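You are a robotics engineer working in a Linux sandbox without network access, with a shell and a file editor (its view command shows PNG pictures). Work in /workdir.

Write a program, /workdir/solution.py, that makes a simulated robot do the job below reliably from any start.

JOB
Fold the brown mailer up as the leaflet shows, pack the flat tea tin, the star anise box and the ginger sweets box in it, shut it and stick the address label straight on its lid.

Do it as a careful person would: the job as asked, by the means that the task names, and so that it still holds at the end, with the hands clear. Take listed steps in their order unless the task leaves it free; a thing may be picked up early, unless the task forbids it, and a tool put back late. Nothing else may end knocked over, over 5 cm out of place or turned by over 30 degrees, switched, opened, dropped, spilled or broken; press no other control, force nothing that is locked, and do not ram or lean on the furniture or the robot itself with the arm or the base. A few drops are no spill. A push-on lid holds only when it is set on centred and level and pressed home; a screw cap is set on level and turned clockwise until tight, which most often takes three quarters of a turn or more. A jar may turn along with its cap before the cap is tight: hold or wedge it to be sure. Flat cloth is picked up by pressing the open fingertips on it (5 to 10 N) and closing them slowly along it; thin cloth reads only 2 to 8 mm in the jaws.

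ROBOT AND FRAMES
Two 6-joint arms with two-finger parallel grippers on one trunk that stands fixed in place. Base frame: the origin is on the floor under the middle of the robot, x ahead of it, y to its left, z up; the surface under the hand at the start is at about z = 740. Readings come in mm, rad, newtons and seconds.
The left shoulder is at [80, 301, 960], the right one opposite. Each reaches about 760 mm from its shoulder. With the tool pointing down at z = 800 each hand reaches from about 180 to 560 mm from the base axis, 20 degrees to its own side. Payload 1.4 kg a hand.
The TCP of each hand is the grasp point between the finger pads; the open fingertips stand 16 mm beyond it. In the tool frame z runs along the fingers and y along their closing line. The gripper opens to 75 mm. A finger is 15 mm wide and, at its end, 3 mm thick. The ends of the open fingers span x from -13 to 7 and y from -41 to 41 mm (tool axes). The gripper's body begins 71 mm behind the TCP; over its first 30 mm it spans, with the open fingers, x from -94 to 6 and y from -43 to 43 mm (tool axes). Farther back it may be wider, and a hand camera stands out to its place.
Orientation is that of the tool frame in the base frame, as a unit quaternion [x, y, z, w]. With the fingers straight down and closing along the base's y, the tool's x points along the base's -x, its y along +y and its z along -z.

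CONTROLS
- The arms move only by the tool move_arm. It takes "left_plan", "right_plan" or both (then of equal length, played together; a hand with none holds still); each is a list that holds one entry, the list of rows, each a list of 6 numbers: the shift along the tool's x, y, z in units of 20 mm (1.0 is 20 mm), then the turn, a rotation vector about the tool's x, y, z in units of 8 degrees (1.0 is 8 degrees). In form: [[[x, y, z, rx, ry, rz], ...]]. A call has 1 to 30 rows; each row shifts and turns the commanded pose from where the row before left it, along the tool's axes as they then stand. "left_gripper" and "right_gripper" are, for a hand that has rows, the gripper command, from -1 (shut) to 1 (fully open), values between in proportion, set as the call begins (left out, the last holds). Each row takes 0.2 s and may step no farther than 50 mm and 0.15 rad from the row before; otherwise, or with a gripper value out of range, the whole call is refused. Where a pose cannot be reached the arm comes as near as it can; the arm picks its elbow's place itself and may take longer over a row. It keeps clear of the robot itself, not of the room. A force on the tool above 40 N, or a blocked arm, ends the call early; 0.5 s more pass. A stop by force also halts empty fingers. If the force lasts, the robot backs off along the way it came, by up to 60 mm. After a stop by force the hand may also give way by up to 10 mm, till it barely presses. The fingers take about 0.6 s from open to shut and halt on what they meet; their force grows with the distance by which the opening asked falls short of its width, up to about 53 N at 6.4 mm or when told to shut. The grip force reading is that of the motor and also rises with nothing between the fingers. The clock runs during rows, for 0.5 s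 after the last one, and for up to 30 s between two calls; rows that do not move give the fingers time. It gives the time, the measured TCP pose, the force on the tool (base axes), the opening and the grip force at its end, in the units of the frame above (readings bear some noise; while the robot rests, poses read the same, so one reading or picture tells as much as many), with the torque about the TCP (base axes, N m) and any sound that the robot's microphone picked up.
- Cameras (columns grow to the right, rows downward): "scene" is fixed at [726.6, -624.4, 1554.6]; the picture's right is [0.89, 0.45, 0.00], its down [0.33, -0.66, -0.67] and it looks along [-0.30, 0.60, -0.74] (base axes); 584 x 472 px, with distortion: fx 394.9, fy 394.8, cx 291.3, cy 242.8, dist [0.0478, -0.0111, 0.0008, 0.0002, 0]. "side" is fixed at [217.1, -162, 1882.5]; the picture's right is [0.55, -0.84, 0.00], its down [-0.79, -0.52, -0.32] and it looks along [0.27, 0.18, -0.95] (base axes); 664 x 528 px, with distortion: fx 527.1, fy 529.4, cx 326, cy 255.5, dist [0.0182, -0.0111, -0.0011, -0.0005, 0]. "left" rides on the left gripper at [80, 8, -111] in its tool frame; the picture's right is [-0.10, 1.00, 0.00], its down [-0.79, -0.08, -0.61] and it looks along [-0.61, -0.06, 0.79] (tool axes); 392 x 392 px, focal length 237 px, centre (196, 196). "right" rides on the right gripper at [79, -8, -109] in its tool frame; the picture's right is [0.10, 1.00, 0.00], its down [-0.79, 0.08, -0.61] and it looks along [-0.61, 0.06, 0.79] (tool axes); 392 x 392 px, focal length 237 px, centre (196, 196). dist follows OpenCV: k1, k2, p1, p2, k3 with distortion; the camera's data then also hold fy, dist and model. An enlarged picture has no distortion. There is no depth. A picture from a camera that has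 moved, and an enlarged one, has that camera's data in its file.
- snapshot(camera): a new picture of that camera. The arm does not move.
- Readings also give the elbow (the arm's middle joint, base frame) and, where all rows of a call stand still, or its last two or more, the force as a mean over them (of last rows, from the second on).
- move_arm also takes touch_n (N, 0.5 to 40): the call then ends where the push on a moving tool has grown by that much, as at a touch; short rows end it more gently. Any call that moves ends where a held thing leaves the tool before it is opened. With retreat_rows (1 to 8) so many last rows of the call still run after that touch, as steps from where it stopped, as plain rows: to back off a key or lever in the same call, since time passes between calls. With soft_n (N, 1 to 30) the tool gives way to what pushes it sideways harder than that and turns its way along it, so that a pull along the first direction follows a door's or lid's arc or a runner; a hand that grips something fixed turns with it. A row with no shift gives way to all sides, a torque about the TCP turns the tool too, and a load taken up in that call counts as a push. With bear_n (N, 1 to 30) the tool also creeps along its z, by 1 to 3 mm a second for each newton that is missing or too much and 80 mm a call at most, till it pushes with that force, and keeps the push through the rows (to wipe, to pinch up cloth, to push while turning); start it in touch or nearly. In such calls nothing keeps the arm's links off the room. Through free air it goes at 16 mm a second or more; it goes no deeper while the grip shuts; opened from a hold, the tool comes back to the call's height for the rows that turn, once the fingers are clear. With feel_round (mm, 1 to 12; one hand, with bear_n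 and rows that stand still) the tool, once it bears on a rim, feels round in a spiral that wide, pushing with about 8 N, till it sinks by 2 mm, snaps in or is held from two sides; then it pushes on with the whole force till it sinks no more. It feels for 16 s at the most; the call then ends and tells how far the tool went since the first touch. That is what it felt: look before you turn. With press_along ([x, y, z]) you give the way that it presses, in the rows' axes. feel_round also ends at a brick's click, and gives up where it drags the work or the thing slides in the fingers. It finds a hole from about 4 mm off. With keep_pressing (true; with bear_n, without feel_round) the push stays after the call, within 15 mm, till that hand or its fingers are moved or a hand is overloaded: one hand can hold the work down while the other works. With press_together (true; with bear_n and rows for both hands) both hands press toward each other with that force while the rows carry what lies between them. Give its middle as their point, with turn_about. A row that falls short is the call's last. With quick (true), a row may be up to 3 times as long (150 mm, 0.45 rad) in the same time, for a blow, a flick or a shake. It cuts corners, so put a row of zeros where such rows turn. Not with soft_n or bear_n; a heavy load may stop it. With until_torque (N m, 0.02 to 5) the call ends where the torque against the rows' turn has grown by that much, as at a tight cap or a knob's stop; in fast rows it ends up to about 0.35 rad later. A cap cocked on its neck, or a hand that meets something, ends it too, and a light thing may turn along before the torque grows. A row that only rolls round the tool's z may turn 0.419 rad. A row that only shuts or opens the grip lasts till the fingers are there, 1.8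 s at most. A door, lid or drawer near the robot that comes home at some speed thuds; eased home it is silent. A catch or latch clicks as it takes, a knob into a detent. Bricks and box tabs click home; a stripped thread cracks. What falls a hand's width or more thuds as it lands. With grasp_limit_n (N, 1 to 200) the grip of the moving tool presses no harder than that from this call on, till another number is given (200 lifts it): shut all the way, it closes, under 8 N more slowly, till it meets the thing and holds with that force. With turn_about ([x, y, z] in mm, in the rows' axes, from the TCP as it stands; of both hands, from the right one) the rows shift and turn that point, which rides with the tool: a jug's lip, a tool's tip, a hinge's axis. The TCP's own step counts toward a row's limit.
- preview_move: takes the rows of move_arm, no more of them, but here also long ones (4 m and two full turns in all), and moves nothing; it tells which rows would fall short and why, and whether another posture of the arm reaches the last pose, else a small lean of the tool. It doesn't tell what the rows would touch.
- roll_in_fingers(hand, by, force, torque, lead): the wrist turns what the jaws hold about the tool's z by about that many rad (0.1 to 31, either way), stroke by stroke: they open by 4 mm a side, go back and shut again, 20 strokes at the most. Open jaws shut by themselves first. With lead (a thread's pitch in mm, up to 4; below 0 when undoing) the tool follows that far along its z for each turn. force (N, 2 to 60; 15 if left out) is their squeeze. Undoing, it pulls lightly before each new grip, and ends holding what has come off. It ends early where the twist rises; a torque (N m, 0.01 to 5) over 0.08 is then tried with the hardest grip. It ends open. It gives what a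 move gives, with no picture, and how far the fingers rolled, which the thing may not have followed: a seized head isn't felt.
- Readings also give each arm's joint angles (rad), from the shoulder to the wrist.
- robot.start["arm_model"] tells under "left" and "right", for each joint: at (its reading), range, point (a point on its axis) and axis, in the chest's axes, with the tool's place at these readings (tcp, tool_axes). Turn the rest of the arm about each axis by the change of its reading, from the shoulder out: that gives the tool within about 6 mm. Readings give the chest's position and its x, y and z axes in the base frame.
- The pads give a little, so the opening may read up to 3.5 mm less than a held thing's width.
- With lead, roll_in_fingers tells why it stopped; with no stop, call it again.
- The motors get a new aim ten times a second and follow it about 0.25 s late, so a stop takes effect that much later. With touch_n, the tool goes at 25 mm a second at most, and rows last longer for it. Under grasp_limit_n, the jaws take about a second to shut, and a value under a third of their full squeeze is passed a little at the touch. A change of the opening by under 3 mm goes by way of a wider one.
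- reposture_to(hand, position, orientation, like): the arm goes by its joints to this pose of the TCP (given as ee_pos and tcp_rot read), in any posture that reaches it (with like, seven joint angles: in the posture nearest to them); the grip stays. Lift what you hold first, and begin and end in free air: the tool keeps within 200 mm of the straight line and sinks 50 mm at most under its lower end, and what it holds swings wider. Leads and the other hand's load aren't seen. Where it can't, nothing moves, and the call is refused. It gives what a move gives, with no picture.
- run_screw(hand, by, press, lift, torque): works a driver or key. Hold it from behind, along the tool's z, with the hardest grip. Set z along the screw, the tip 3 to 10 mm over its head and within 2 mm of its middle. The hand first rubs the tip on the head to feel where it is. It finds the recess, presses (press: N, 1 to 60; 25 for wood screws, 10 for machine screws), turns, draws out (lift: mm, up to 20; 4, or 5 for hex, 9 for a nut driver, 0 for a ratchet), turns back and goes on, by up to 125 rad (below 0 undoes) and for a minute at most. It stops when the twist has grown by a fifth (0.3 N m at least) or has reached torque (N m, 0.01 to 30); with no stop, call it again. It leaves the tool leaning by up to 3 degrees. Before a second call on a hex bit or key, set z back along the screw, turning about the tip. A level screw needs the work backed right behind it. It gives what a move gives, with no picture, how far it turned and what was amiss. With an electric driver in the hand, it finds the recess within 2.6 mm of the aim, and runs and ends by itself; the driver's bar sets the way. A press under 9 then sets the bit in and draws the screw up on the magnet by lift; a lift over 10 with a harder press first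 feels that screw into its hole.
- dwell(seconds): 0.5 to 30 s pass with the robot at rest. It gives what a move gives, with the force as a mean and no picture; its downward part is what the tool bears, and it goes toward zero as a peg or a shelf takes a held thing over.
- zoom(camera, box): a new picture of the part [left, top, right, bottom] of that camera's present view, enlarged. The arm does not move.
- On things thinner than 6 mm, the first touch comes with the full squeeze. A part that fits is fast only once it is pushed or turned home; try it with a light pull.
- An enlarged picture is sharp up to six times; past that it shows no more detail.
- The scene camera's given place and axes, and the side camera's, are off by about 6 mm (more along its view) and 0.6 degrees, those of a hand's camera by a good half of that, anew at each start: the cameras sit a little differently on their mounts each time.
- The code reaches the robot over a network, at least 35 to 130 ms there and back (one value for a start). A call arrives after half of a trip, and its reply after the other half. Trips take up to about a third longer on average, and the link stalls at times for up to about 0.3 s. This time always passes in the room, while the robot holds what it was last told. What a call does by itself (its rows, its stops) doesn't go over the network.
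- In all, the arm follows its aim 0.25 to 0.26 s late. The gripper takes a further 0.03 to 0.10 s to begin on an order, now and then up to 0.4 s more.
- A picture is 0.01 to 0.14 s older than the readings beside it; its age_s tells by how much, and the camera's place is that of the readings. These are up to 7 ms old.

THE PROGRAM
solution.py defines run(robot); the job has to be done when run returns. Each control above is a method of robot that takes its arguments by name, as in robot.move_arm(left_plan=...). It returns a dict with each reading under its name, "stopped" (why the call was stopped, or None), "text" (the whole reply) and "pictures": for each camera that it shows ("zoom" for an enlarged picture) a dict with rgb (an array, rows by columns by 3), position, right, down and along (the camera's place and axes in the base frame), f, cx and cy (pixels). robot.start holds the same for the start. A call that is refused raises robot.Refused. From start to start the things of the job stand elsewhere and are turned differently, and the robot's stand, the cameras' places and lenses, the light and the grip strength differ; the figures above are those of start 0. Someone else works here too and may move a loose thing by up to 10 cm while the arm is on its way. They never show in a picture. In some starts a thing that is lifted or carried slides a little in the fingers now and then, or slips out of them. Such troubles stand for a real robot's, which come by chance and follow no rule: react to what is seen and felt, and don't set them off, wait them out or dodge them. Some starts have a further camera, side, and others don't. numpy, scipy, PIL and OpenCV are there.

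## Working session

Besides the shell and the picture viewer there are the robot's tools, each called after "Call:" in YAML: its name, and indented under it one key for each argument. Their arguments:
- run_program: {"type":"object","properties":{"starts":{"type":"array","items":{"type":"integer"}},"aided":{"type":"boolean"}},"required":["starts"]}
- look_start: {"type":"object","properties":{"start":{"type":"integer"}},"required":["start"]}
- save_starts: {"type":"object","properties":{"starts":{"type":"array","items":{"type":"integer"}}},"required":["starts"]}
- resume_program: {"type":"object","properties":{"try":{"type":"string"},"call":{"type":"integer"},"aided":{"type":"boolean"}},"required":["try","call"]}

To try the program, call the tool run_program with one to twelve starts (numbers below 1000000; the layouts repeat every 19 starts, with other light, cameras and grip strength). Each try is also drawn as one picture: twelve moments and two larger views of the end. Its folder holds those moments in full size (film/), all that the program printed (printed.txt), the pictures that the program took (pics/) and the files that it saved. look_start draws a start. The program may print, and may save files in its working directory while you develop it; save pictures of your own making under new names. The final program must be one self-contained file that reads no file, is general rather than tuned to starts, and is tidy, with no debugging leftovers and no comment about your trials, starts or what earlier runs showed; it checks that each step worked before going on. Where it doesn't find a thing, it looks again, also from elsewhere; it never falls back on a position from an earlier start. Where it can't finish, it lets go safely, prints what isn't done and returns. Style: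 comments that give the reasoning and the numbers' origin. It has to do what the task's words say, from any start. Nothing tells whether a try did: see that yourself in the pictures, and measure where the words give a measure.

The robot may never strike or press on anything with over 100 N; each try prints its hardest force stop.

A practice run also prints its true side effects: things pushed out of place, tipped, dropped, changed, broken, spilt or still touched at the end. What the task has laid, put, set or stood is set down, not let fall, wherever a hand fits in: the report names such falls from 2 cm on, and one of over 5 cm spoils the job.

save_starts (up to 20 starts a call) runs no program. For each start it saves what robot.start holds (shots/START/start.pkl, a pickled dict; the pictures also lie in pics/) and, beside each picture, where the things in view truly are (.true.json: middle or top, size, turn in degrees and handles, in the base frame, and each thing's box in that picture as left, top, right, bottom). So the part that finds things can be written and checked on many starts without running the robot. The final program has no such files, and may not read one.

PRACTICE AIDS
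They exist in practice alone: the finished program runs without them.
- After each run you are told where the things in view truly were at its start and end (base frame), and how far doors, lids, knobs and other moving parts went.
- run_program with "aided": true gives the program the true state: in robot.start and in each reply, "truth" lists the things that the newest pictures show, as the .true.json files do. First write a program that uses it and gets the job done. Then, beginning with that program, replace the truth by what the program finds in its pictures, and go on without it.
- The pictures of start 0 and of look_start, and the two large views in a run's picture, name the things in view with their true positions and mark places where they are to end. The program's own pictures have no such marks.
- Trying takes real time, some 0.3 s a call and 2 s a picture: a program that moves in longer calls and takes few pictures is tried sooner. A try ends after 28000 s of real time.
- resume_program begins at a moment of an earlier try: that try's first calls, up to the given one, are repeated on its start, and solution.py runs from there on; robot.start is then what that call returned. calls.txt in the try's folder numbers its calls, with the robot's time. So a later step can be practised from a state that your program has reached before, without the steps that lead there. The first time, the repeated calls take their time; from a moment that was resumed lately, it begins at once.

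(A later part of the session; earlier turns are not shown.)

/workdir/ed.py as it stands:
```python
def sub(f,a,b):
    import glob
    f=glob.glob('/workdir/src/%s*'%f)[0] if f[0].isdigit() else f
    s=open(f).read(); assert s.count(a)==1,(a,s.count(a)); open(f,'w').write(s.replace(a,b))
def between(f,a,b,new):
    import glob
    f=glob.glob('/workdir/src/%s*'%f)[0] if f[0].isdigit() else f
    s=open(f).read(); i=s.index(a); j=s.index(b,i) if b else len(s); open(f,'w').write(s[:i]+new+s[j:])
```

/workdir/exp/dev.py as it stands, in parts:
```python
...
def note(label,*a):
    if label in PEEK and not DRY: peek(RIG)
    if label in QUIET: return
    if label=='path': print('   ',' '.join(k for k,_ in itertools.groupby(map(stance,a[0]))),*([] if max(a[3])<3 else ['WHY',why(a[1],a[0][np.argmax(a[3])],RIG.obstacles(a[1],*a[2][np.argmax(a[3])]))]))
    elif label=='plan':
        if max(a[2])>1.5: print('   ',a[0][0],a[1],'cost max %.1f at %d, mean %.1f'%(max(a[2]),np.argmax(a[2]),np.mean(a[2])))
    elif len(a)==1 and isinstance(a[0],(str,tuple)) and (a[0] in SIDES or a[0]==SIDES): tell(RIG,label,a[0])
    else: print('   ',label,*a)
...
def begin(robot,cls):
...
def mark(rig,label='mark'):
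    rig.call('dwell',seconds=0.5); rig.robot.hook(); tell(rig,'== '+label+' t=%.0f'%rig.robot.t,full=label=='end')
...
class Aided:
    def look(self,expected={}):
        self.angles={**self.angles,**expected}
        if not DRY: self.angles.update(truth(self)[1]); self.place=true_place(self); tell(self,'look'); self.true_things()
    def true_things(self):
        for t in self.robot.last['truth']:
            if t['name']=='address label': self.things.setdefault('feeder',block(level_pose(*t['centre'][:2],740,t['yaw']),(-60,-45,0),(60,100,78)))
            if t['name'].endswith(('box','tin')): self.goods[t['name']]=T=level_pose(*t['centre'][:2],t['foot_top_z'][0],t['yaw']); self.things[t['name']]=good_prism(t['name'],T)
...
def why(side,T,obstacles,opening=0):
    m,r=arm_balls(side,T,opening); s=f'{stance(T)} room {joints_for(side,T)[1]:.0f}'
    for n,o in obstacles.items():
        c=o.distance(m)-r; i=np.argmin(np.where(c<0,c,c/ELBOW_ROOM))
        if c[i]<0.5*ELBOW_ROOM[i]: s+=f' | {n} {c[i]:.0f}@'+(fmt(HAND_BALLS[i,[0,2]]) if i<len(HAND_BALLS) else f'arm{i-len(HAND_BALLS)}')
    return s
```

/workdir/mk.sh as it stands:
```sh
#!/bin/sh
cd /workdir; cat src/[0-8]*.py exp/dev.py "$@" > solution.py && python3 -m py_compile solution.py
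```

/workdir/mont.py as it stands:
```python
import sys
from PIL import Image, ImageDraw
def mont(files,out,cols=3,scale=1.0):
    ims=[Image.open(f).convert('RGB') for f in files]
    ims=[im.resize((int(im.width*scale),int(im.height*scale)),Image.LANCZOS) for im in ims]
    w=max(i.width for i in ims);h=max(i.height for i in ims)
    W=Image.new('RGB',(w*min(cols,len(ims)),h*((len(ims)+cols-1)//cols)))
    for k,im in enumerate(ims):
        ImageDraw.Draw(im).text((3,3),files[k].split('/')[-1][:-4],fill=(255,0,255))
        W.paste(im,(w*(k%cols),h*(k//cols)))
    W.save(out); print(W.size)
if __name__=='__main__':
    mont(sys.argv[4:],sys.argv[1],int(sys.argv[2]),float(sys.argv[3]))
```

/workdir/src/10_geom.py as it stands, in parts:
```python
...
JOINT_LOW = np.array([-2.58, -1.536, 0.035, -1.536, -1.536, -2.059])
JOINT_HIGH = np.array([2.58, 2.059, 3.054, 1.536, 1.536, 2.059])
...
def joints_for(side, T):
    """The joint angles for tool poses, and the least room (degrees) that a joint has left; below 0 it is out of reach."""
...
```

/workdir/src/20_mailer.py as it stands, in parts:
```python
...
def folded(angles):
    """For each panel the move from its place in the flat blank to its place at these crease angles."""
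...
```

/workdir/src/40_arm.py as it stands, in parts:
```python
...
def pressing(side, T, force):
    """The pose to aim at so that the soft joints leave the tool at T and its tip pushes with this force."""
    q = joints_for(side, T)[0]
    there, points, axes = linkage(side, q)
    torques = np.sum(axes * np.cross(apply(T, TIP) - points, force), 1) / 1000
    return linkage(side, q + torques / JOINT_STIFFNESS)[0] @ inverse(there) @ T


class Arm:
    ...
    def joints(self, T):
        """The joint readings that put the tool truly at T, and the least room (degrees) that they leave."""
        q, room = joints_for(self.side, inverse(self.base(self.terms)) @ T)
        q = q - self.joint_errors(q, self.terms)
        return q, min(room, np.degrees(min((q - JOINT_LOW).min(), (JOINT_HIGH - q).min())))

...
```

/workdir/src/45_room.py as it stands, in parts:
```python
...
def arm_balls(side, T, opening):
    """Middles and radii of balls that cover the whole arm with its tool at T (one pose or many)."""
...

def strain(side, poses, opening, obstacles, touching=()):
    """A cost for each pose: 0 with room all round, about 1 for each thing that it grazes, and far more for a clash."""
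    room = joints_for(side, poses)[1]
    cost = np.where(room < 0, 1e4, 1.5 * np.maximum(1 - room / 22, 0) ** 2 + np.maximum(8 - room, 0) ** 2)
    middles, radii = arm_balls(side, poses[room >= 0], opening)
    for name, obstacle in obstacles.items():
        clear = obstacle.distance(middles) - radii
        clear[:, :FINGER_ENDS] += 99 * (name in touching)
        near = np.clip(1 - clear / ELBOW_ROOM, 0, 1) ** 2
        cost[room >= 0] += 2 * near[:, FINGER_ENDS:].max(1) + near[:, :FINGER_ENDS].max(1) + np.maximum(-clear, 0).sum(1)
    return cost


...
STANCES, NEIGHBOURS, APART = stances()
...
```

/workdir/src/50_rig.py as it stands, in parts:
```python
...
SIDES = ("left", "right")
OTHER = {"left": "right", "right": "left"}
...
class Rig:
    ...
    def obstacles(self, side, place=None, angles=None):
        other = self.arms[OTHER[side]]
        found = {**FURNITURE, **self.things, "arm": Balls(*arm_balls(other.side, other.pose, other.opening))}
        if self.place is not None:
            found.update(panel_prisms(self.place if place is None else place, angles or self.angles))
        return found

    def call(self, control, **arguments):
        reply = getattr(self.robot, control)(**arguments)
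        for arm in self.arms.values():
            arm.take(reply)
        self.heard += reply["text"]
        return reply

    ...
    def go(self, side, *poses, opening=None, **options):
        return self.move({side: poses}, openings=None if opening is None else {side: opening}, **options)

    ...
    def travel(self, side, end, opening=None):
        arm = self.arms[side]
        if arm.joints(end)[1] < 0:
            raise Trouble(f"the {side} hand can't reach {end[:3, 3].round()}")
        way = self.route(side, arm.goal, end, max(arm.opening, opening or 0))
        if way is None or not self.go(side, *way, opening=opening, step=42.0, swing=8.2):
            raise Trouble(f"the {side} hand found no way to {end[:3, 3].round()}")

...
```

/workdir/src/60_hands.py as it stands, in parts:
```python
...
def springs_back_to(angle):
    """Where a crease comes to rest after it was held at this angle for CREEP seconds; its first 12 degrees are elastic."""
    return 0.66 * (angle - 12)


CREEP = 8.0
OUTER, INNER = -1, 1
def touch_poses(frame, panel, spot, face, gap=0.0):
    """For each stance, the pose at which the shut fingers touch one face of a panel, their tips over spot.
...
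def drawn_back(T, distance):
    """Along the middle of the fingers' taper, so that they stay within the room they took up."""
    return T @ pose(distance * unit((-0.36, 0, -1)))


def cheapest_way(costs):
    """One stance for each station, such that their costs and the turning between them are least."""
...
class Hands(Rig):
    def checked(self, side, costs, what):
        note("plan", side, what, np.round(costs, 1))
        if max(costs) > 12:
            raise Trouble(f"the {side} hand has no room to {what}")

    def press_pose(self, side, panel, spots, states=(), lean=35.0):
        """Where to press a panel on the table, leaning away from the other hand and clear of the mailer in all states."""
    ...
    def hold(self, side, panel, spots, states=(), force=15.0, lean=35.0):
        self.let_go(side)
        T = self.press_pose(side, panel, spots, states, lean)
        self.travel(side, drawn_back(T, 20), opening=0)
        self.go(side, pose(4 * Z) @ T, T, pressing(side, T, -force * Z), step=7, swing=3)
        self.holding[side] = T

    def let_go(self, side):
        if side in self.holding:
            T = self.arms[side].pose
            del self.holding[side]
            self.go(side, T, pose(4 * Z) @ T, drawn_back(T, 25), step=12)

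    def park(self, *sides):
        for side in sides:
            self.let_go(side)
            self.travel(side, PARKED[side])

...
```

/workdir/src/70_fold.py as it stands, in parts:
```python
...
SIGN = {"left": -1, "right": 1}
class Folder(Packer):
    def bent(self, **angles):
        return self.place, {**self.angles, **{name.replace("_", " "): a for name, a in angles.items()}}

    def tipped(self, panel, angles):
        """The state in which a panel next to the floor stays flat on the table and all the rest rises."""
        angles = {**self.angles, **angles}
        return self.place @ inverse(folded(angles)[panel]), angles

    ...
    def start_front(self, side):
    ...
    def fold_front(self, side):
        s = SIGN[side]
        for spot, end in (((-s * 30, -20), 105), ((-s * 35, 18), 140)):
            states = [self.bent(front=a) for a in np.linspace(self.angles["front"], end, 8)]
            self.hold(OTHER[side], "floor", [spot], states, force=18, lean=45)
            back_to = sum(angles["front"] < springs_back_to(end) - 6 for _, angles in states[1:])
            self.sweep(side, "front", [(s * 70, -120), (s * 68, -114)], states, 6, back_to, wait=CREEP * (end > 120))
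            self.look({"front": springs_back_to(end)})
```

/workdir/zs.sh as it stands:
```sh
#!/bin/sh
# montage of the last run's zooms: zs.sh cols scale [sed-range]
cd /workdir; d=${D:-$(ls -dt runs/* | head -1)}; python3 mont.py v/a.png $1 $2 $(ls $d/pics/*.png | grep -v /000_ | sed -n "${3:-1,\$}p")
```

Call:
resume_program:
  try: "runs/019_start5"
  call: 69
  aided: true

```text
start 5: the program ran to its end; ended at 339 s after 60 calls; force stops 0; side effects: parcel is still touched; picture: runs/021_start5/film.png
truly, at the start (base frame, mm): brown mailer middle [351.0, 77.0, 741.0], turned -101.0 degrees; flat tea tin middle [357.0, 367.0, 748.0], turned 117.0 degrees; brown mailer inside top [355.0, 76.0, 743.0], turned -101.0 degrees; star anise box middle [500.0, 462.0, 748.0], turned 99.0 degrees; ginger sweets box middle [573.0, 297.0, 748.0], turned -51.0 degrees; address label middle [387.0, -320.0, 815.0], turned -79.0 degrees; brown mailer right front ear middle [238.0, -20.0, 741.0], turned to -0.0 degrees (shut 90.0, open 0.0); brown mailer left inner wall middle [390.0, 276.0, 741.0], turned to 0.0 degrees (shut 90.0, open 0.0); brown mailer right outer wall middle [327.0, -49.0, 741.0], turned to -0.0 degrees (shut 90.0, open 0.0); brown mailer right wall top middle [319.0, -86.0, 741.0], turned to 0.0 degrees (shut 90.0, open 0.0); brown mailer left wall top middle [383.0, 239.0, 741.0], turned to 0.0 degrees (shut 90.0, open 0.0); brown mailer front wall middle [259.0, 94.0, 741.0], turned to 0.0 degrees (shut 90.0, open 0.0); brown mailer right inner wall middle [312.0, -123.0, 741.0], turned to 0.0 degrees (shut 90.0, open 0.0); brown mailer left outer wall middle [375.0, 202.0, 741.0], turned to -0.0 degrees (shut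 90.0, open 0.0); brown mailer left front ear middle [283.0, 208.0, 741.0], turned to -0.0 degrees (shut 90.0, open 0.0); brown mailer right back ear middle [419.0, -55.0, 741.0], turned to 0.0 degrees (shut 90.0, open 0.0)
truly, at the end (base frame, mm): brown mailer middle [391.0, 29.0, 741.0], turned -89.0 degrees; flat tea tin middle [357.0, 367.0, 748.0], turned 117.0 degrees; brown mailer inside top [395.0, 29.0, 743.0], turned -89.0 degrees; star anise box middle [577.0, 493.0, 748.0], turned 95.0 degrees; ginger sweets box middle [418.0, 561.0, 748.0], turned -54.0 degrees; address label middle [387.0, -320.0, 815.0], turned -79.0 degrees; brown mailer front wall middle [327.0, 28.0, 775.0], turned to 81.3 degrees (shut 90.0, open 0.0); brown mailer right outer wall middle [394.0, -99.0, 742.0], turned to 0.1 degrees (shut 90.0, open 0.0); brown mailer left front ear middle [325.0, 144.0, 774.0], turned to -1.0 degrees (shut 90.0, open 0.0); brown mailer back wall middle [485.0, 31.0, 742.0], turned to 0.3 degrees (shut 90.0, open 0.0); brown mailer right back ear middle [486.0, -85.0, 742.0], turned to 0.0 degrees (shut 90.0, open 0.0); brown mailer right front ear middle [329.0, -88.0, 774.0], turned to -1.0 degrees (shut 90.0, open 0.0); brown mailer right wall top middle [395.0, -136.0, 742.0], turned to 0.3 degrees (shut 90.0, open 0.0); brown mailer left outer wall middle [389.0, 157.0, 742.0], turned to 0.0 degrees (shut 90.0, open 0.0); brown mailer right inner wall middle [395.0, -174.0, 742.0], turned to -0.0 degrees (shut 90.0, open 0.0); brown mailer left wall top middle [388.0, 195.0, 742.0], turned to 0.9 degrees (shut 90.0, open 0.0)
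truly, parts that move: brown mailer right front ear turns from 90 (shut) to 0 (open) degrees: -0 at the start, -6.1 to -0 on the way, -1 at the end; brown mailer left inner wall turns from 90 (shut) to 0 (open) degrees: 0 at the start, -0.1 to 0 on the way, -0.1 at the end; brown mailer right outer wall turns from 90 (shut) to 0 (open) degrees: -0 at the start, -0 to 1.1 on the way, 0.1 at the end; brown mailer right wall top turns from 90 (shut) to 0 (open) degrees: 0 at the start, 0 to 0.4 on the way, 0.3 at the end; brown mailer left wall top turns from 90 (shut) to 0 (open) degrees: 0 at the start, 0 to 1 on the way, 0.9 at the end; brown mailer front wall turns from 90 (shut) to 0 (open) degrees: 0 at the start, 0 to 137.9 on the way, 81.3 at the end; brown mailer right inner wall turns from 90 (shut) to 0 (open) degrees: 0 at the start, 0 to 0 on the way, -0 at the end; brown mailer left outer wall turns from 90 (shut) to 0 (open) degrees: -0 at the start, -0 to 1.8 on the way, 0 at the end
#72 gripped: box 392,29,742 y-88 |l tip -262,189,4 err -0,-0,1 F 0,6,2 op 47.5
#77 look:
#78 == aside t=176:
    pry (12, 35, 1)
#82 push: |l tip -132,199,13 err -7,1,2 F -10,4,4 op 23.9
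#83 up: Lwing=30 |l tip -123,199,44 err -10,1,-5 F -7,4,1 op 24.1
#84 look: Lwing=10
#86 == wing t=197: Lwing=12
    -76/35/90 -78/32/90 -72/21/105 -69/10/90 -69/10/75 -69/10/60 -86/21/45 -86/21/60
#90 under: box 391,29,742 y-88 |l tip -132,197,3 err 0,-0,1 F -1,7,-1
#93 swept: box 370,28,787 y-89 tilt50 back=9 front=50 Lwing=26 lid=5 |l tip -123,69,222 err -1,2,-2 F -3,5,-1
#96 look: box 389,28,756 y-89 tilt15 back=-0 front=15 Lwall=2 Lwing=13 lid=0 Rwall=1
#97 == front started t=236:
    r hold the floor down cost max 2.7 at 0, mean 2.7
    -76/35/90 -78/32/90 -72/21/90 -72/21/75 -86/21/60 -86/21/45 -94/32/30
#101 under: box 392,28,741 y-89 front=21 Lwall=0 |l tip -134,199,3 err 0,-1,1 F 0,-4,1
#103 held: |l tip -119,-27,110 err 1,-0,1 F 0,3,-2
#106 free: Lwing=18 lid=-1 |l tip -119,-27,110 err 1,-1,2 F 1,2,-2
#108 swept: |l tip -120,-59,75 err 1,-1,2 F -1,2,0
#110 look:
#111 == back t=287:
    l fold the front cost max 8.9 at 0, mean 1.6
    -33/66/-120 0/66/-90 0/54/-90 WHY -33/66/-120 room 28 | table 1@4,14 | slab 1@-80,-80 | front 0@2,-6
#116 under: |l tip -69,-127,3 err 1,-1,1 F 0,-1,2
#118 swept: front=102 |l tip -69,-49,57 err -4,-8,-4 F -4,-5,2
#119 look: front=50
    0/66/-90 0/54/-90 0/43/-90
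#124 under: box 391,29,741 y-89 Rwing=1 |l tip -69,-107,43 err 1,-0,2 F 1,-1,3
#126 swept: front=138 LFear=-4 RFear=-4 |l tip -68,-17,41 err -1,2,5 F -2,-6,8
#128 look: front=81 LFear=-1 RFear=-1
#129 == end t=339: box 391,29,741 y-89 front=81 LFear=-1 Lwing=18 RFear=-1 Rwing=1
```

```bash
cd /workdir && ./zs.sh 2 1 && ls runs/021_start5/pics runs/021_start5/film
```

```text
(1168, 950)
runs/021_start5/film:
00_158s.png
01_168s.png
02_178s.png
03_199s.png
04_216s.png
05_227s.png
06_244s.png
07_259s.png
08_281s.png
09_321s.png
10_339s.png
11_339s.png

runs/021_start5/pics:
120_zoom.json
120_zoom.png
138_zoom.json
138_zoom.png
150_zoom.json
150_zoom.png
159_zoom.json
159_zoom.png
```

View /workdir/v/a.png

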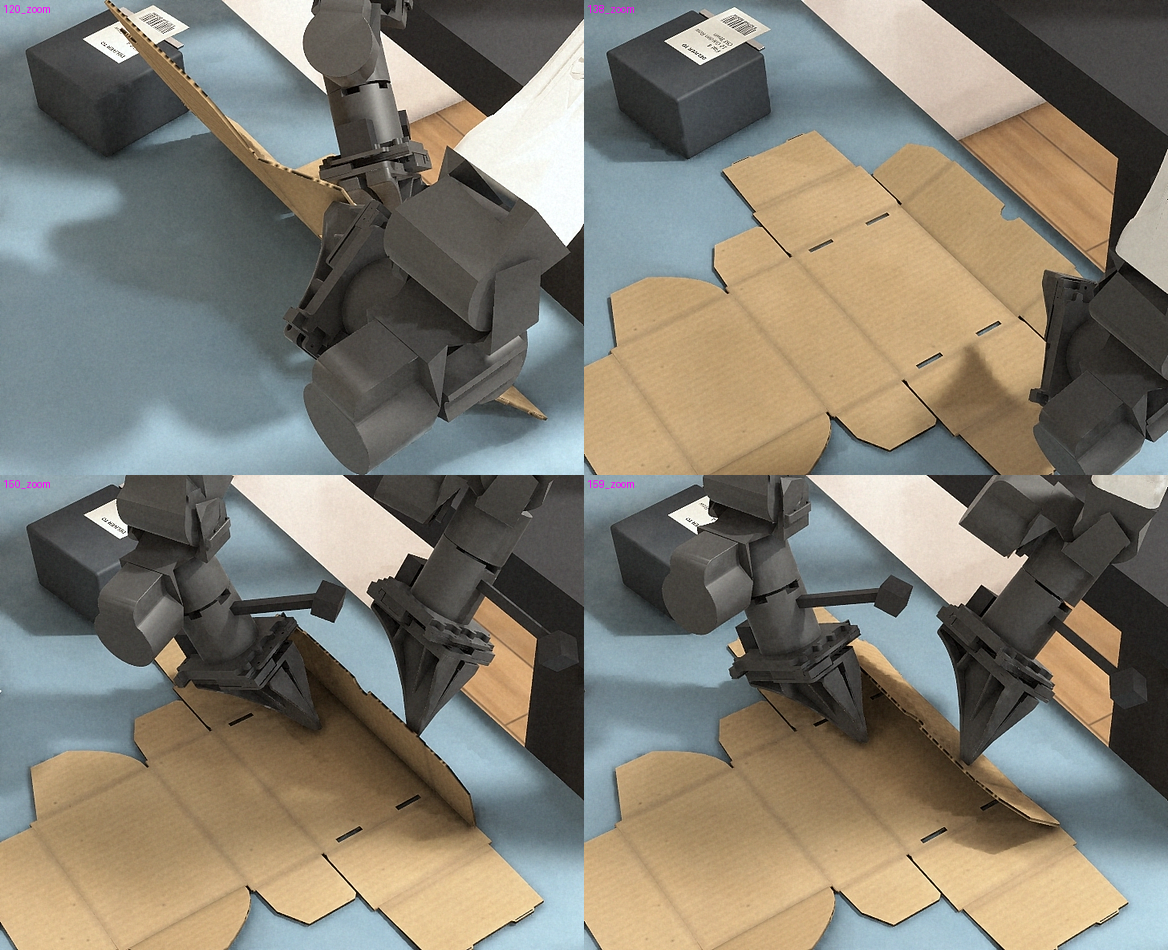

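```bash
cd /workdir && sed -n 96,112p runs/021_start5/calls.txt | cut -c1-150; python3 mont.py v/a.png 2 1 runs/021_start5/film/0[4-7]*.png
```

```text
96 235.2 s move_arm
97 236.3 s dwell
98 238.1 s move_arm
99 243.8 s move_arm
100 247.0 s move_arm
101 249.9 s move_arm
102 256.5 s move_arm
103 259.2 s move_arm
104 261.4 s move_arm
105 269.8 s move_arm
106 270.9 s move_arm
107 272.7 s move_arm
108 272.8 s zoom
109 281.3 s dwell
110 285.7 s move_arm
111 286.8 s dwell
112 292.6 s move_arm
(1280, 800)
```

View /workdir/v/a.png

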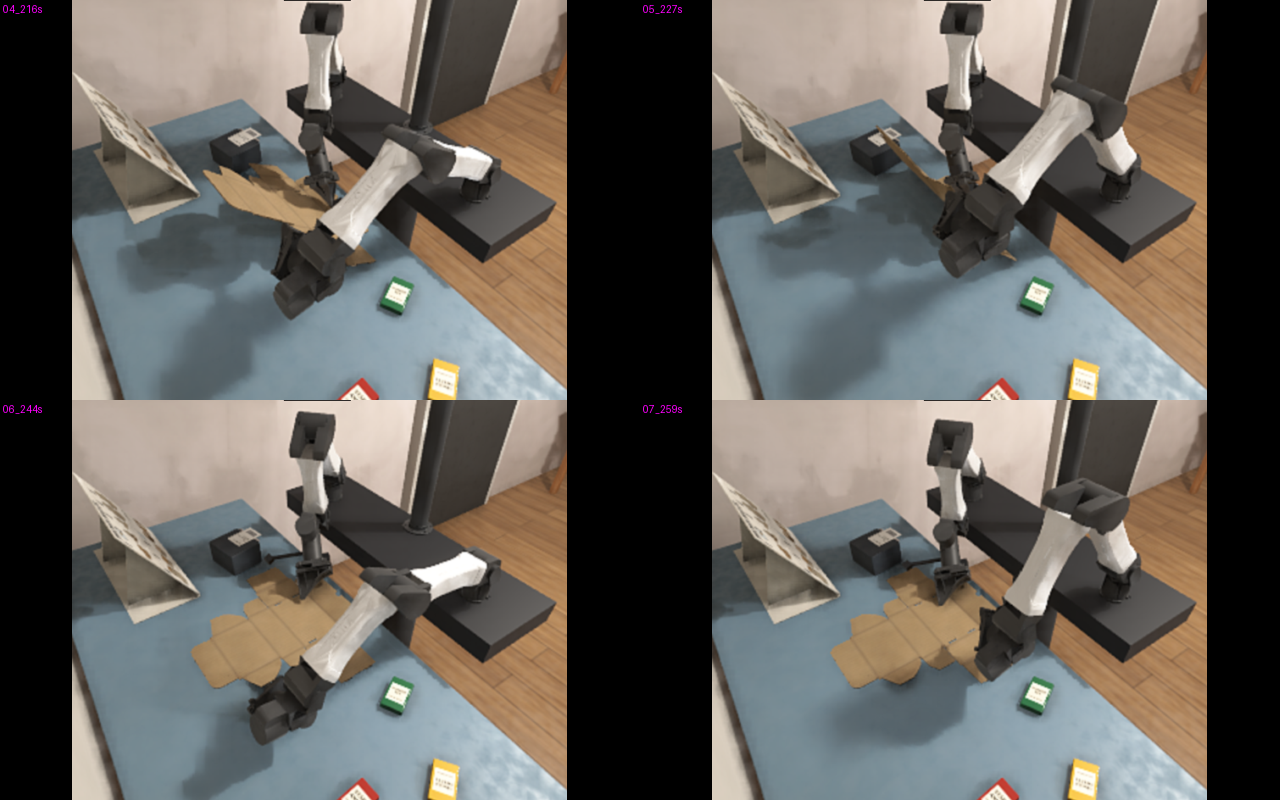

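```bash
cd /workdir && python3 - <<'E'
from ed import *
between('60','    def sweep(','    def pry_wing','''    def stroke(self, side, panel, spots, states, face=OUTER, start=None):
        """A pose for each state (place, angles) at which the shut fingers touch a panel; the last of the spots holds on."""
        stations = []
        for k, (place, angles) in enumerate(states):
            frame = place @ folded(angles)[panel]
            poses, cost = touch_poses(frame, panel, spots[min(k, len(spots) - 1)], face, gap=0 if k else 3.0)
            cost[cost < 9] += strain(side, poses[cost < 9], 0, self.obstacles(side, place, angles), (panel, "table"))
            cost[cost >= 9] *= 1.5
            stations.append((poses, cost))
        if start is not None:
            stations[0] = np.tile(start, (len(STANCES), 1, 1)), 30 * np.sum((STANCES - start[:3, :3]) ** 2, (1, 2))
        way = cheapest_way([cost for _, cost in stations])
        path = [poses[i] for (poses, _), i in zip(stations, way)]
        note("path", path, side, states, [cost[i] for (_, cost), i in zip(stations, way)])
        self.checked(side, [cost[i] for (_, cost), i in zip(stations, way)], f"fold the {panel}")
        return path

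    def approach(self, side, T):
        self.travel(side, drawn_back(T, 25), opening=0)
        self.go(side, T, step=8)

    def sweep(self, side, panel, spots, states, push, back_to=0, face=OUTER, wait=CREEP, start=None):
        """Push a panel through its states with a force of about push, wait, and ease it back to the state back_to."""
        path = self.stroke(side, panel, spots, states, face, start)
        if start is None:
            self.approach(side, path[0])
        note("under", side)
        self.go(side, *[pressing(side, T, -face * push * (place @ folded(angles)[panel])[:3, 2])
                        for T, (place, angles) in zip(path[1:], states[1:])], step=10, swing=5)
        note("swept", side)
        if wait:
            self.call("dwell", seconds=wait)
        self.go(side, *path[back_to:][::-1], drawn_back(path[back_to], 25), step=16)

''')
between('70','        self.sweep(side, wing, [(s * x, 197) for x in (134, 128, 122)]','    def fold_front','''        self.sweep(side, wing, [(s * x, 197) for x in (134, 128, 122)], states, 1.7, back_to=4, start=self.arms[side].goal)
        self.place, self.angles = self.tipped("front", {"front": 15})

    def fold_back(self, side):
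        s, flat = SIGN[side], self.place @ folded(self.angles)["front"]
        spots = [(s * 62, 256)]
        self.approach(side, self.stroke(side, "flap", spots, [(flat, {**self.angles, "back": a}) for a in (12, 20, 30)])[0])
        note("under", side)
        self.let_go(OTHER[side])
        self.place = flat
        self.look({"front": 21})
        states = [self.bent(back=12)] + [self.bent(back=a, lid=9, flap=1) for a in np.linspace(16, 139, 14)]
        self.hold(OTHER[side], "floor", [(-s * x, y) for x in (60, 72) for y in (-15, 10)], states, force=18, lean=50)
        self.sweep(side, "flap", spots, states, 2.0, back_to=7, start=self.arms[side].goal)
        self.look({"back": 83})

''')
E
cat > exp/a.py <<'E'
class J(Aided,Folder): pass
def run(robot):
    rig=begin(robot,J); PEEK.update(['swept','under']); rig.true_things()
    rig.start_front('left'); mark(rig,'front started')
    rig.fold_back('left'); mark(rig,'back')
    rig.fold_front('left'); mark(rig,'end')
E
./mk.sh exp/a.py && python3 dry.py 21:5 86
```

```text
    -76/35/90 -78/32/90 -72/21/105 -69/10/90 -69/10/75 -69/10/60 -86/21/45 -86/21/60
    -72/21/105 WHY -72/21/105 room 8 | lid 3@1,-16 | flap 1@2,-6
    l fold the flap cost max 3.1 at 0, mean 2.0Traceback (most recent call last):
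  File "/workdir/dry.py", line 31, in <module>
    t0=time.time(); m=Mock(); run(m); print('dry ok: %d calls, %.0f s, cpu %.0f'%(m.n-n,m.t-t,time.time()-t0))
                              ~~~^^^
  File "<string>", line 1100, in run
  File "<string>", line 951, in fold_back
  File "<string>", line 803, in approach
  File "<string>", line 651, in travel
Trouble: the left hand can't reach [644. 136. 780.]
```

```bash
cd /workdir && python3 - <<'E'
from ed import *
import re,glob
sub('40','return q, min(room, np.degrees(min((q - JOINT_LOW).min(), (JOINT_HIGH - q).min())))','return q, np.minimum(room, np.degrees(np.minimum(q - JOINT_LOW, JOINT_HIGH - q).min(-1)))')
sub('45','def strain(side, poses,','def strain(arm, poses,')
sub('45','room = joints_for(side, poses)[1]','room = arm.joints(poses)[1]')
sub('45','arm_balls(side, poses[room >= 0]','arm_balls(arm.side, poses[room >= 0]')
for f in glob.glob('src/[67]*.py'):
    s=open(f).read().replace('strain(side,','strain(self.arms[side],'); open(f,'w').write(s)
sub('60','''        self.travel(side, drawn_back(T, 25), opening=0)
        self.go(side, T, step=8)
''','''        self.travel(side, self.clear_of(side, T), opening=0)
        self.go(side, T, step=8)

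    def clear_of(self, side, T):
        return next((A for A in (drawn_back(T, d) for d in (25, 18, 12, 6)) if self.arms[side].joints(A)[1] > 2), T)
''')
sub('60','drawn_back(path[back_to], 25)','self.clear_of(side, path[back_to])')
sub('60','self.travel(side, drawn_back(T, 20), opening=0)','self.travel(side, self.clear_of(side, T), opening=0)')
sub('60','drawn_back(T, 25), step=12','self.clear_of(side, T), step=12')
E
./mk.sh exp/a.py && python3 dry.py 21:5 86
```

```text
    -76/35/90 -78/32/90 -72/21/105 -69/10/90 -69/10/75 -69/10/60 -86/21/45 -86/21/60
    -69/10/105 -69/10/90 WHY -69/10/105 room 23 | table 4@-8,-80 | lid 2@1,-16 | flap 2@2,-6 | left wing 9@80,-111
    l fold the flap cost max 3.4 at 0, mean 2.1
    r hold the floor down cost max 19.7 at 0, mean 19.7Traceback (most recent call last):
  File "/workdir/dry.py", line 31, in <module>
    t0=time.time(); m=Mock(); run(m); print('dry ok: %d calls, %.0f s, cpu %.0f'%(m.n-n,m.t-t,time.time()-t0))
                              ~~~^^^
  File "<string>", line 1103, in run
  File "<string>", line 960, in fold_back
  File "<string>", line 769, in hold
  File "<string>", line 764, in press_pose
  File "<string>", line 750, in checked
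Trouble: the right hand has no room to hold the floor down
```

```bash
cd /workdir && cat > exp/t.py <<'E'
class J(Aided,Folder):
    def checked(s,side,c,w): s.c=max(c)
def run(robot):
    rig=begin(robot,J); rig.true_things(); rig.angles['front']=21; rig.park('left')
    states = [rig.bent(back=12)] + [rig.bent(back=a, lid=9, flap=1) for a in np.linspace(16, 139, 14)]
    for p,sp in [('floor',(80,-20)),('floor',(80,-45)),('floor',(80,10)),('right wall',(100,0)),('right wall',(100,-30)),('right wall',(120,0)),('right wall',(150,0))]:
        T=rig.press_pose('right',p,[sp],states,50); print(p,sp,round(rig.c,1),why('right',T,rig.obstacles('right',*states[-1])))
E
./mk.sh exp/t.py && python3 dry.py 21:5 86
```

```text
floor (80, -20) 10.3 54/43/-75 room 32 | floor -0@-3,14 | flap 3@80,-111 | right wall 2@-8,8 | right wing -4@-8,-80
floor (80, -45) 10.1 72/21/-105 room 19 | table 2@-8,-80 | floor -0@4,14 | right front ear 7@-5,-54 | right wall 2@4,2 | right rim 2@-8,-80 | right liner 0@-8,-80 | right wing 4@-32,-80
floor (80, 10) 20.7 47/32/-90 room 22 | floor -0@4,14 | right back ear -5@-37,-28 | right wall 2@-8,8 | right wing -7@-8,-80
right wall (100, 0) 4.5 54/43/-75 room 36 | right back ear 3@-37,-28 | right wall -0@-3,14 | right wing -1@-5,-54
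right wall (100, -30) 1.7 63/32/-90 room 32 | right wall -0@4,14 | right wing 6@-8,-80
right wall (120, 0) 0.4 54/43/-90 room 36 | right wall -0@4,14
right wall (150, 0) 0.2 54/43/-120 room 37 | right wall 1@4,14
dry ok: 1 calls, 6 s, cpu 5
```

```bash
cd /workdir && python3 - <<'E'
from ed import *
between('70','        states = [self.bent(back=12)]','    def fold_front','''        for panel, spot, end in (("floor", (-s * 45, -10), 105), (OTHER[side] + " wall", (-s * 112, -10), 139)):
            rest = self.angles["back"]
            states = [self.bent(back=max(rest, 12))] + [self.bent(back=a, lid=9) for a in np.linspace(rest + 16, end, 9)]
            self.hold(OTHER[side], panel, [spot], states, force=18, lean=45)
            back_to = sum(angles["back"] < springs_back_to(end) - 18 for _, angles in states[1:])
            self.sweep(side, "flap", spots, states, 2.0, back_to, wait=CREEP * (end > 120),
                       start=self.arms[side].goal if rest < 12 else None)
            self.look({"back": springs_back_to(end)})

''')
sub('70','''for spot, end in (((-s * 30, -20), 105), ((-s * 35, 18), 140)):''','''for panel, spot, end in (("floor", (-s * 30, -10), 105), (OTHER[side] + " wall", (-s * 105, 20), 140)):''')
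sub('70','self.hold(OTHER[side], "floor", [spot]','self.hold(OTHER[side], panel, [spot]')
E
./mk.sh exp/a.py && python3 dry.py 21:5 86
```

```text
    -76/35/90 -78/32/90 -72/21/105 -69/10/90 -69/10/75 -69/10/60 -86/21/45 -86/21/60
    -69/10/105 -69/10/90 WHY -69/10/105 room 23 | table 4@-8,-80 | lid 2@1,-16 | flap 2@2,-6 | left wing 9@80,-111
    l fold the flap cost max 3.4 at 0, mean 2.1
    -69/10/105 -69/10/90 -83/10/75 -86/21/60 -94/32/60
    -86/21/75 -94/32/75
    r hold the floor down cost max 3.5 at 0, mean 3.5
    -33/66/-120 0/66/-90 0/54/-90 WHY -33/66/-120 room 28 | table 1@4,14 | slab -0@-80,-80 | front 1@2,-6
    l fold the front cost max 8.6 at 0, mean 1.6
    0/66/-90
dry ok: 43 calls, 136 s, cpu 17
```

Call:
resume_program:
  try: "runs/021_start5"
  call: 86
  aided: true

```text
start 5: the program ran to its end; ended at 357 s after 54 calls; force stops 0; side effects: parcel right side is still touched; picture: runs/022_start5/film.png
truly, at the start (base frame, mm): brown mailer middle [351.0, 77.0, 741.0], turned -101.0 degrees; flat tea tin middle [357.0, 367.0, 748.0], turned 117.0 degrees; brown mailer inside top [355.0, 76.0, 743.0], turned -101.0 degrees; star anise box middle [500.0, 462.0, 748.0], turned 99.0 degrees; ginger sweets box middle [573.0, 297.0, 748.0], turned -51.0 degrees; address label middle [387.0, -320.0, 815.0], turned -79.0 degrees; brown mailer right front ear middle [238.0, -20.0, 741.0], turned to -0.0 degrees (shut 90.0, open 0.0); brown mailer left inner wall middle [390.0, 276.0, 741.0], turned to 0.0 degrees (shut 90.0, open 0.0); brown mailer right outer wall middle [327.0, -49.0, 741.0], turned to -0.0 degrees (shut 90.0, open 0.0); brown mailer right wall top middle [319.0, -86.0, 741.0], turned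 to 0.0 degrees (shut 90.0, open 0.0); brown mailer left wall top middle [383.0, 239.0, 741.0], turned to 0.0 degrees (shut 90.0, open 0.0); brown mailer front wall middle [259.0, 94.0, 741.0], turned to 0.0 degrees (shut 90.0, open 0.0); brown mailer right inner wall middle [312.0, -123.0, 741.0], turned to 0.0 degrees (shut 90.0, open 0.0); brown mailer left outer wall middle [375.0, 202.0, 741.0], turned to -0.0 degrees (shut 90.0, open 0.0); brown mailer left front ear middle [283.0, 208.0, 741.0], turned to -0.0 degrees (shut 90.0, open 0.0); brown mailer right back ear middle [419.0, -55.0, 741.0], turned to 0.0 degrees (shut 90.0, open 0.0)
truly, at the end (base frame, mm): brown mailer middle [404.0, 31.0, 741.0], turned -95.0 degrees; flat tea tin middle [357.0, 367.0, 748.0], turned 117.0 degrees; brown mailer inside top [408.0, 30.0, 743.0], turned -95.0 degrees; star anise box middle [577.0, 493.0, 748.0], turned 95.0 degrees; ginger sweets box middle [418.0, 561.0, 748.0], turned -54.0 degrees; address label middle [387.0, -320.0, 815.0], turned -79.0 degrees; brown mailer right outer wall middle [393.0, -97.0, 741.0], turned to -0.0 degrees (shut 90.0, open 0.0); brown mailer right back ear middle [462.0, -91.0, 774.0], turned to -1.2 degrees (shut 90.0, open 0.0); brown mailer right wall top middle [390.0, -135.0, 741.0], turned to 0.3 degrees (shut 90.0, open 0.0); brown mailer front wall middle [338.0, 36.0, 775.0], turned to 77.4 degrees (shut 90.0, open 0.0); brown mailer right front ear middle [328.0, -80.0, 774.0], turned to 0.0 degrees (shut 90.0, open 0.0); brown mailer right inner wall middle [387.0, -172.0, 742.0], turned to -0.0 degrees (shut 90.0, open 0.0); brown mailer left front ear middle [348.0, 152.0, 774.0], turned to 0.0 degrees (shut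 90.0, open 0.0); brown mailer right lid wing middle [483.0, -84.0, 865.0], turned to 0.1 degrees (shut 90.0, open 0.0); brown mailer back wall middle [471.0, 25.0, 775.0], turned to 76.3 degrees (shut 90.0, open 0.0); brown mailer left outer wall middle [415.0, 158.0, 742.0], turned to -0.0 degrees (shut 90.0, open 0.0)
truly, parts that move: brown mailer right front ear turns from 90 (shut) to 0 (open) degrees: -0 at the start, -0 to -0 on the way, 0 at the end; brown mailer left inner wall turns from 90 (shut) to 0 (open) degrees: 0 at the start, 0 to 0 on the way, -0 at the end; brown mailer right outer wall turns from 90 (shut) to 0 (open) degrees: -0 at the start, -0 to 1.1 on the way, -0 at the end; brown mailer right wall top turns from 90 (shut) to 0 (open) degrees: 0 at the start, 0 to 0.4 on the way, 0.3 at the end; brown mailer left wall top turns from 90 (shut) to 0 (open) degrees: 0 at the start, 0 to 1 on the way, 0.8 at the end; brown mailer front wall turns from 90 (shut) to 0 (open) degrees: 0 at the start, 0 to 131.8 on the way, 77.4 at the end; brown mailer right inner wall turns from 90 (shut) to 0 (open) degrees: 0 at the start, 0 to 0 on the way, -0 at the end; brown mailer left outer wall turns from 90 (shut) to 0 (open) degrees: -0 at the start, -0 to 1.6 on the way, -0 at the end
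    -76/35/90 -78/32/90 -72/21/105 -69/10/90 -69/10/75 -69/10/60 -86/21/45 -86/21/60
#90 under: box 391,29,742 y-88 |l tip -132,197,3 err 0,-0,1 F -2,2,-0
#93 swept: box 369,28,787 y-89 tilt50 back=9 front=50 Lwing=26 lid=5 |l tip -123,68,222 err -2,1,-2 F -1,2,-3
#96 == front started t=233: box 389,28,757 y-89 tilt15 back=-0 front=15 Lwall=1 Lwing=13 lid=0
    -69/10/105 -69/10/90 WHY -69/10/105 room 23 | table 4@-8,-80 | lid 2@1,-16 | flap 2@2,-6 | left wing 9@80,-111
    l fold the flap cost max 3.4 at 0, mean 2.1
#99 under: Rwall=1 |l tip -63,250,-53 err -1,-0,2 F -2,-4,5
#100 look: box 391,28,748 y-89 tilt6 front=21
    -69/10/105 -69/10/90 -83/10/75 -86/21/60 -94/32/60
#103 under: box 392,29,741 y-89 back=7 lid=5 |l tip -67,255,28 err -1,-0,1 F -2,-3,2
#106 swept: box 395,28,741 y-91 back=109 lid=7 |l tip -64,-7,186 err -1,0,-0 F -2,7,-1
#107 look: back=47 lid=1
    -83/10/75 -86/21/75 -94/32/75
#113 under: Rwall=-0 |l tip -64,202,136 err -2,-2,0 F -2,10,-2
#116 swept: back=115 lid=13 RBear=-2 |l tip -62,-98,119 err 2,2,4 F -1,1,2
#118 look: lid=1
#119 == back t=299:
    r hold the floor down cost max 3.5 at 0, mean 3.5
    -33/66/-120 -45/54/-135 WHY -33/66/-120 room 28 | table 1@4,14 | slab 8@-80,-80 | front 0@2,-6
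    l fold the front cost max 3.9 at 0, mean 0.9
#126 under: back=78 Lwall=0 |l tip -69,-126,3 err 1,-1,1 F 1,-1,1
#128 swept: box 396,28,741 y-92 front=103 LBear=-1 |l tip -66,-46,58 err 1,-11,-6 F -1,-5,-2
#129 look: front=50
    0/66/-90 0/54/-90
#135 under: box 397,29,741 y-91 |l tip -69,-107,41 err 1,-1,0 F 0,-1,2
#137 swept: box 404,31,741 y-95 back=76 front=132 |l tip -66,-15,41 err 1,2,4 F -2,-4,5
#139 look: front=77
#140 == end t=357: box 404,31,741 y-95 back=76 front=77 LBear=-1 Lwing=12 lid=1 RBear=-1
```

```bash
cd /workdir && ./zs.sh 3 0.8 3,8
```

```text
(1401, 760)
```

View /workdir/v/a.png

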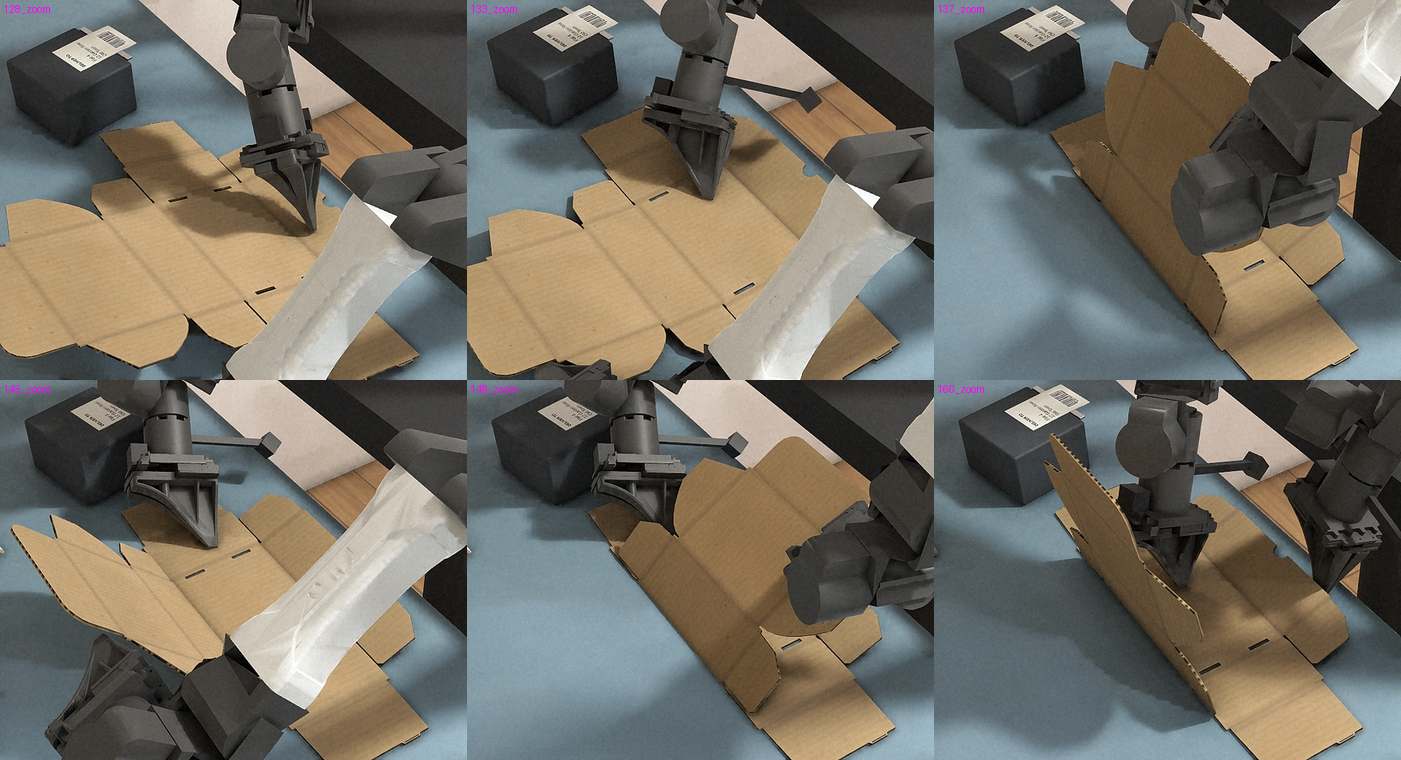

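```bash
cd /workdir && python3 - <<'E'
from ed import *
between('70','        for panel, spot, end in (("floor", (-s * 45, -10), 105)',None,'''        self.push_back(side, 105, start=self.arms[side].goal)
        self.push_back(side, 145)

    def push_back(self, side, end, start=None):
        s, rest = SIGN[side], self.angles["back"]
        states = [self.bent(back=max(rest, 12))] + [self.bent(back=a, lid=10) for a in np.linspace(rest + 16, end, 9)]
        panel, spot = ("floor", (-s * 40, -10)) if end < 120 else (OTHER[side] + " wall", (-s * 112, -10))
        self.hold(OTHER[side], panel, [spot], states, force=18, lean=45)
        self.crease(side, "back", [(s * 62, 256)], states, 2.0, by="flap", start=start)

    def push_front(self, side, end):
        s = SIGN[side]
        states = [self.bent(front=a) for a in np.linspace(self.angles["front"], end, 8)]
        panel, spot, x = ("floor", (-s * 25, -10), 68) if end < 120 else (OTHER[side] + " wall", (-s * 102, 25), -5)
        self.hold(OTHER[side], panel, [spot], states, force=20, lean=45)
        self.crease(side, "front", [(s * x, -118 if end < 120 else -110)], states, 6)

    def crease(self, side, name, spots, states, push, by=None, start=None):
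        end = states[-1][1][name]
        back_to = sum(angles[name] < springs_back_to(end) - (6 if end > 120 else 18) for _, angles in states[1:])
        self.sweep(side, by or name, spots, states, push, back_to, wait=CREEP * (end > 120), start=start)
        self.look({name: springs_back_to(end)})

    def push_ear(self, side, wall, end):
        s, t, ear = SIGN[side], 1 if wall == "back" else -1, f"{side} {wall} ear"
        states = [self.bent()] + [self.bent(**{ear: a, wall: self.angles[wall] + 8 * np.cos(np.radians(a))})
                                  for a in np.linspace(self.angles.get(ear, 0) + 10, end, 11)]
        self.hold(OTHER[side], "floor", [(-s * x, y) for x in (10, 30, 50) for y in (-15, 10)], states, force=16, lean=35)
        self.crease(side, ear, [(s * 134, t * 86)], states, 3)
''')
E
cat > exp/a.py <<'E'
class J(Aided,Folder): pass
def run(robot):
    rig=begin(robot,J); rig.true_things()
    rig.push_front('left',143); rig.push_back('left',146); mark(rig,'walls'); PEEK.update(['swept','under'])
    for h in SIDES:
        for w in('back','front'): rig.push_ear(h,w,142); mark(rig,h+w)
    mark(rig,'end')
E
./mk.sh exp/a.py && python3 dry.py 22:5 140
```

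```text
    -18/43/-120
    -86/21/75 -94/32/75
    r hold the floor down cost max 2.5 at 0, mean 2.5
    -94/32/75 -78/32/75 -63/32/75
    r hold the floor down cost max 2.0 at 0, mean 2.0
    -72/21/105
    l hold the floor down cost max 5.6 at 0, mean 5.6
    90/43/-90 72/43/-90 63/32/-90 63/32/-75 47/32/-75
    l hold the floor down cost max 1.6 at 0, mean 1.6
    68/54/-45 72/43/-45
dry ok: 54 calls, 168 s, cpu 26
```

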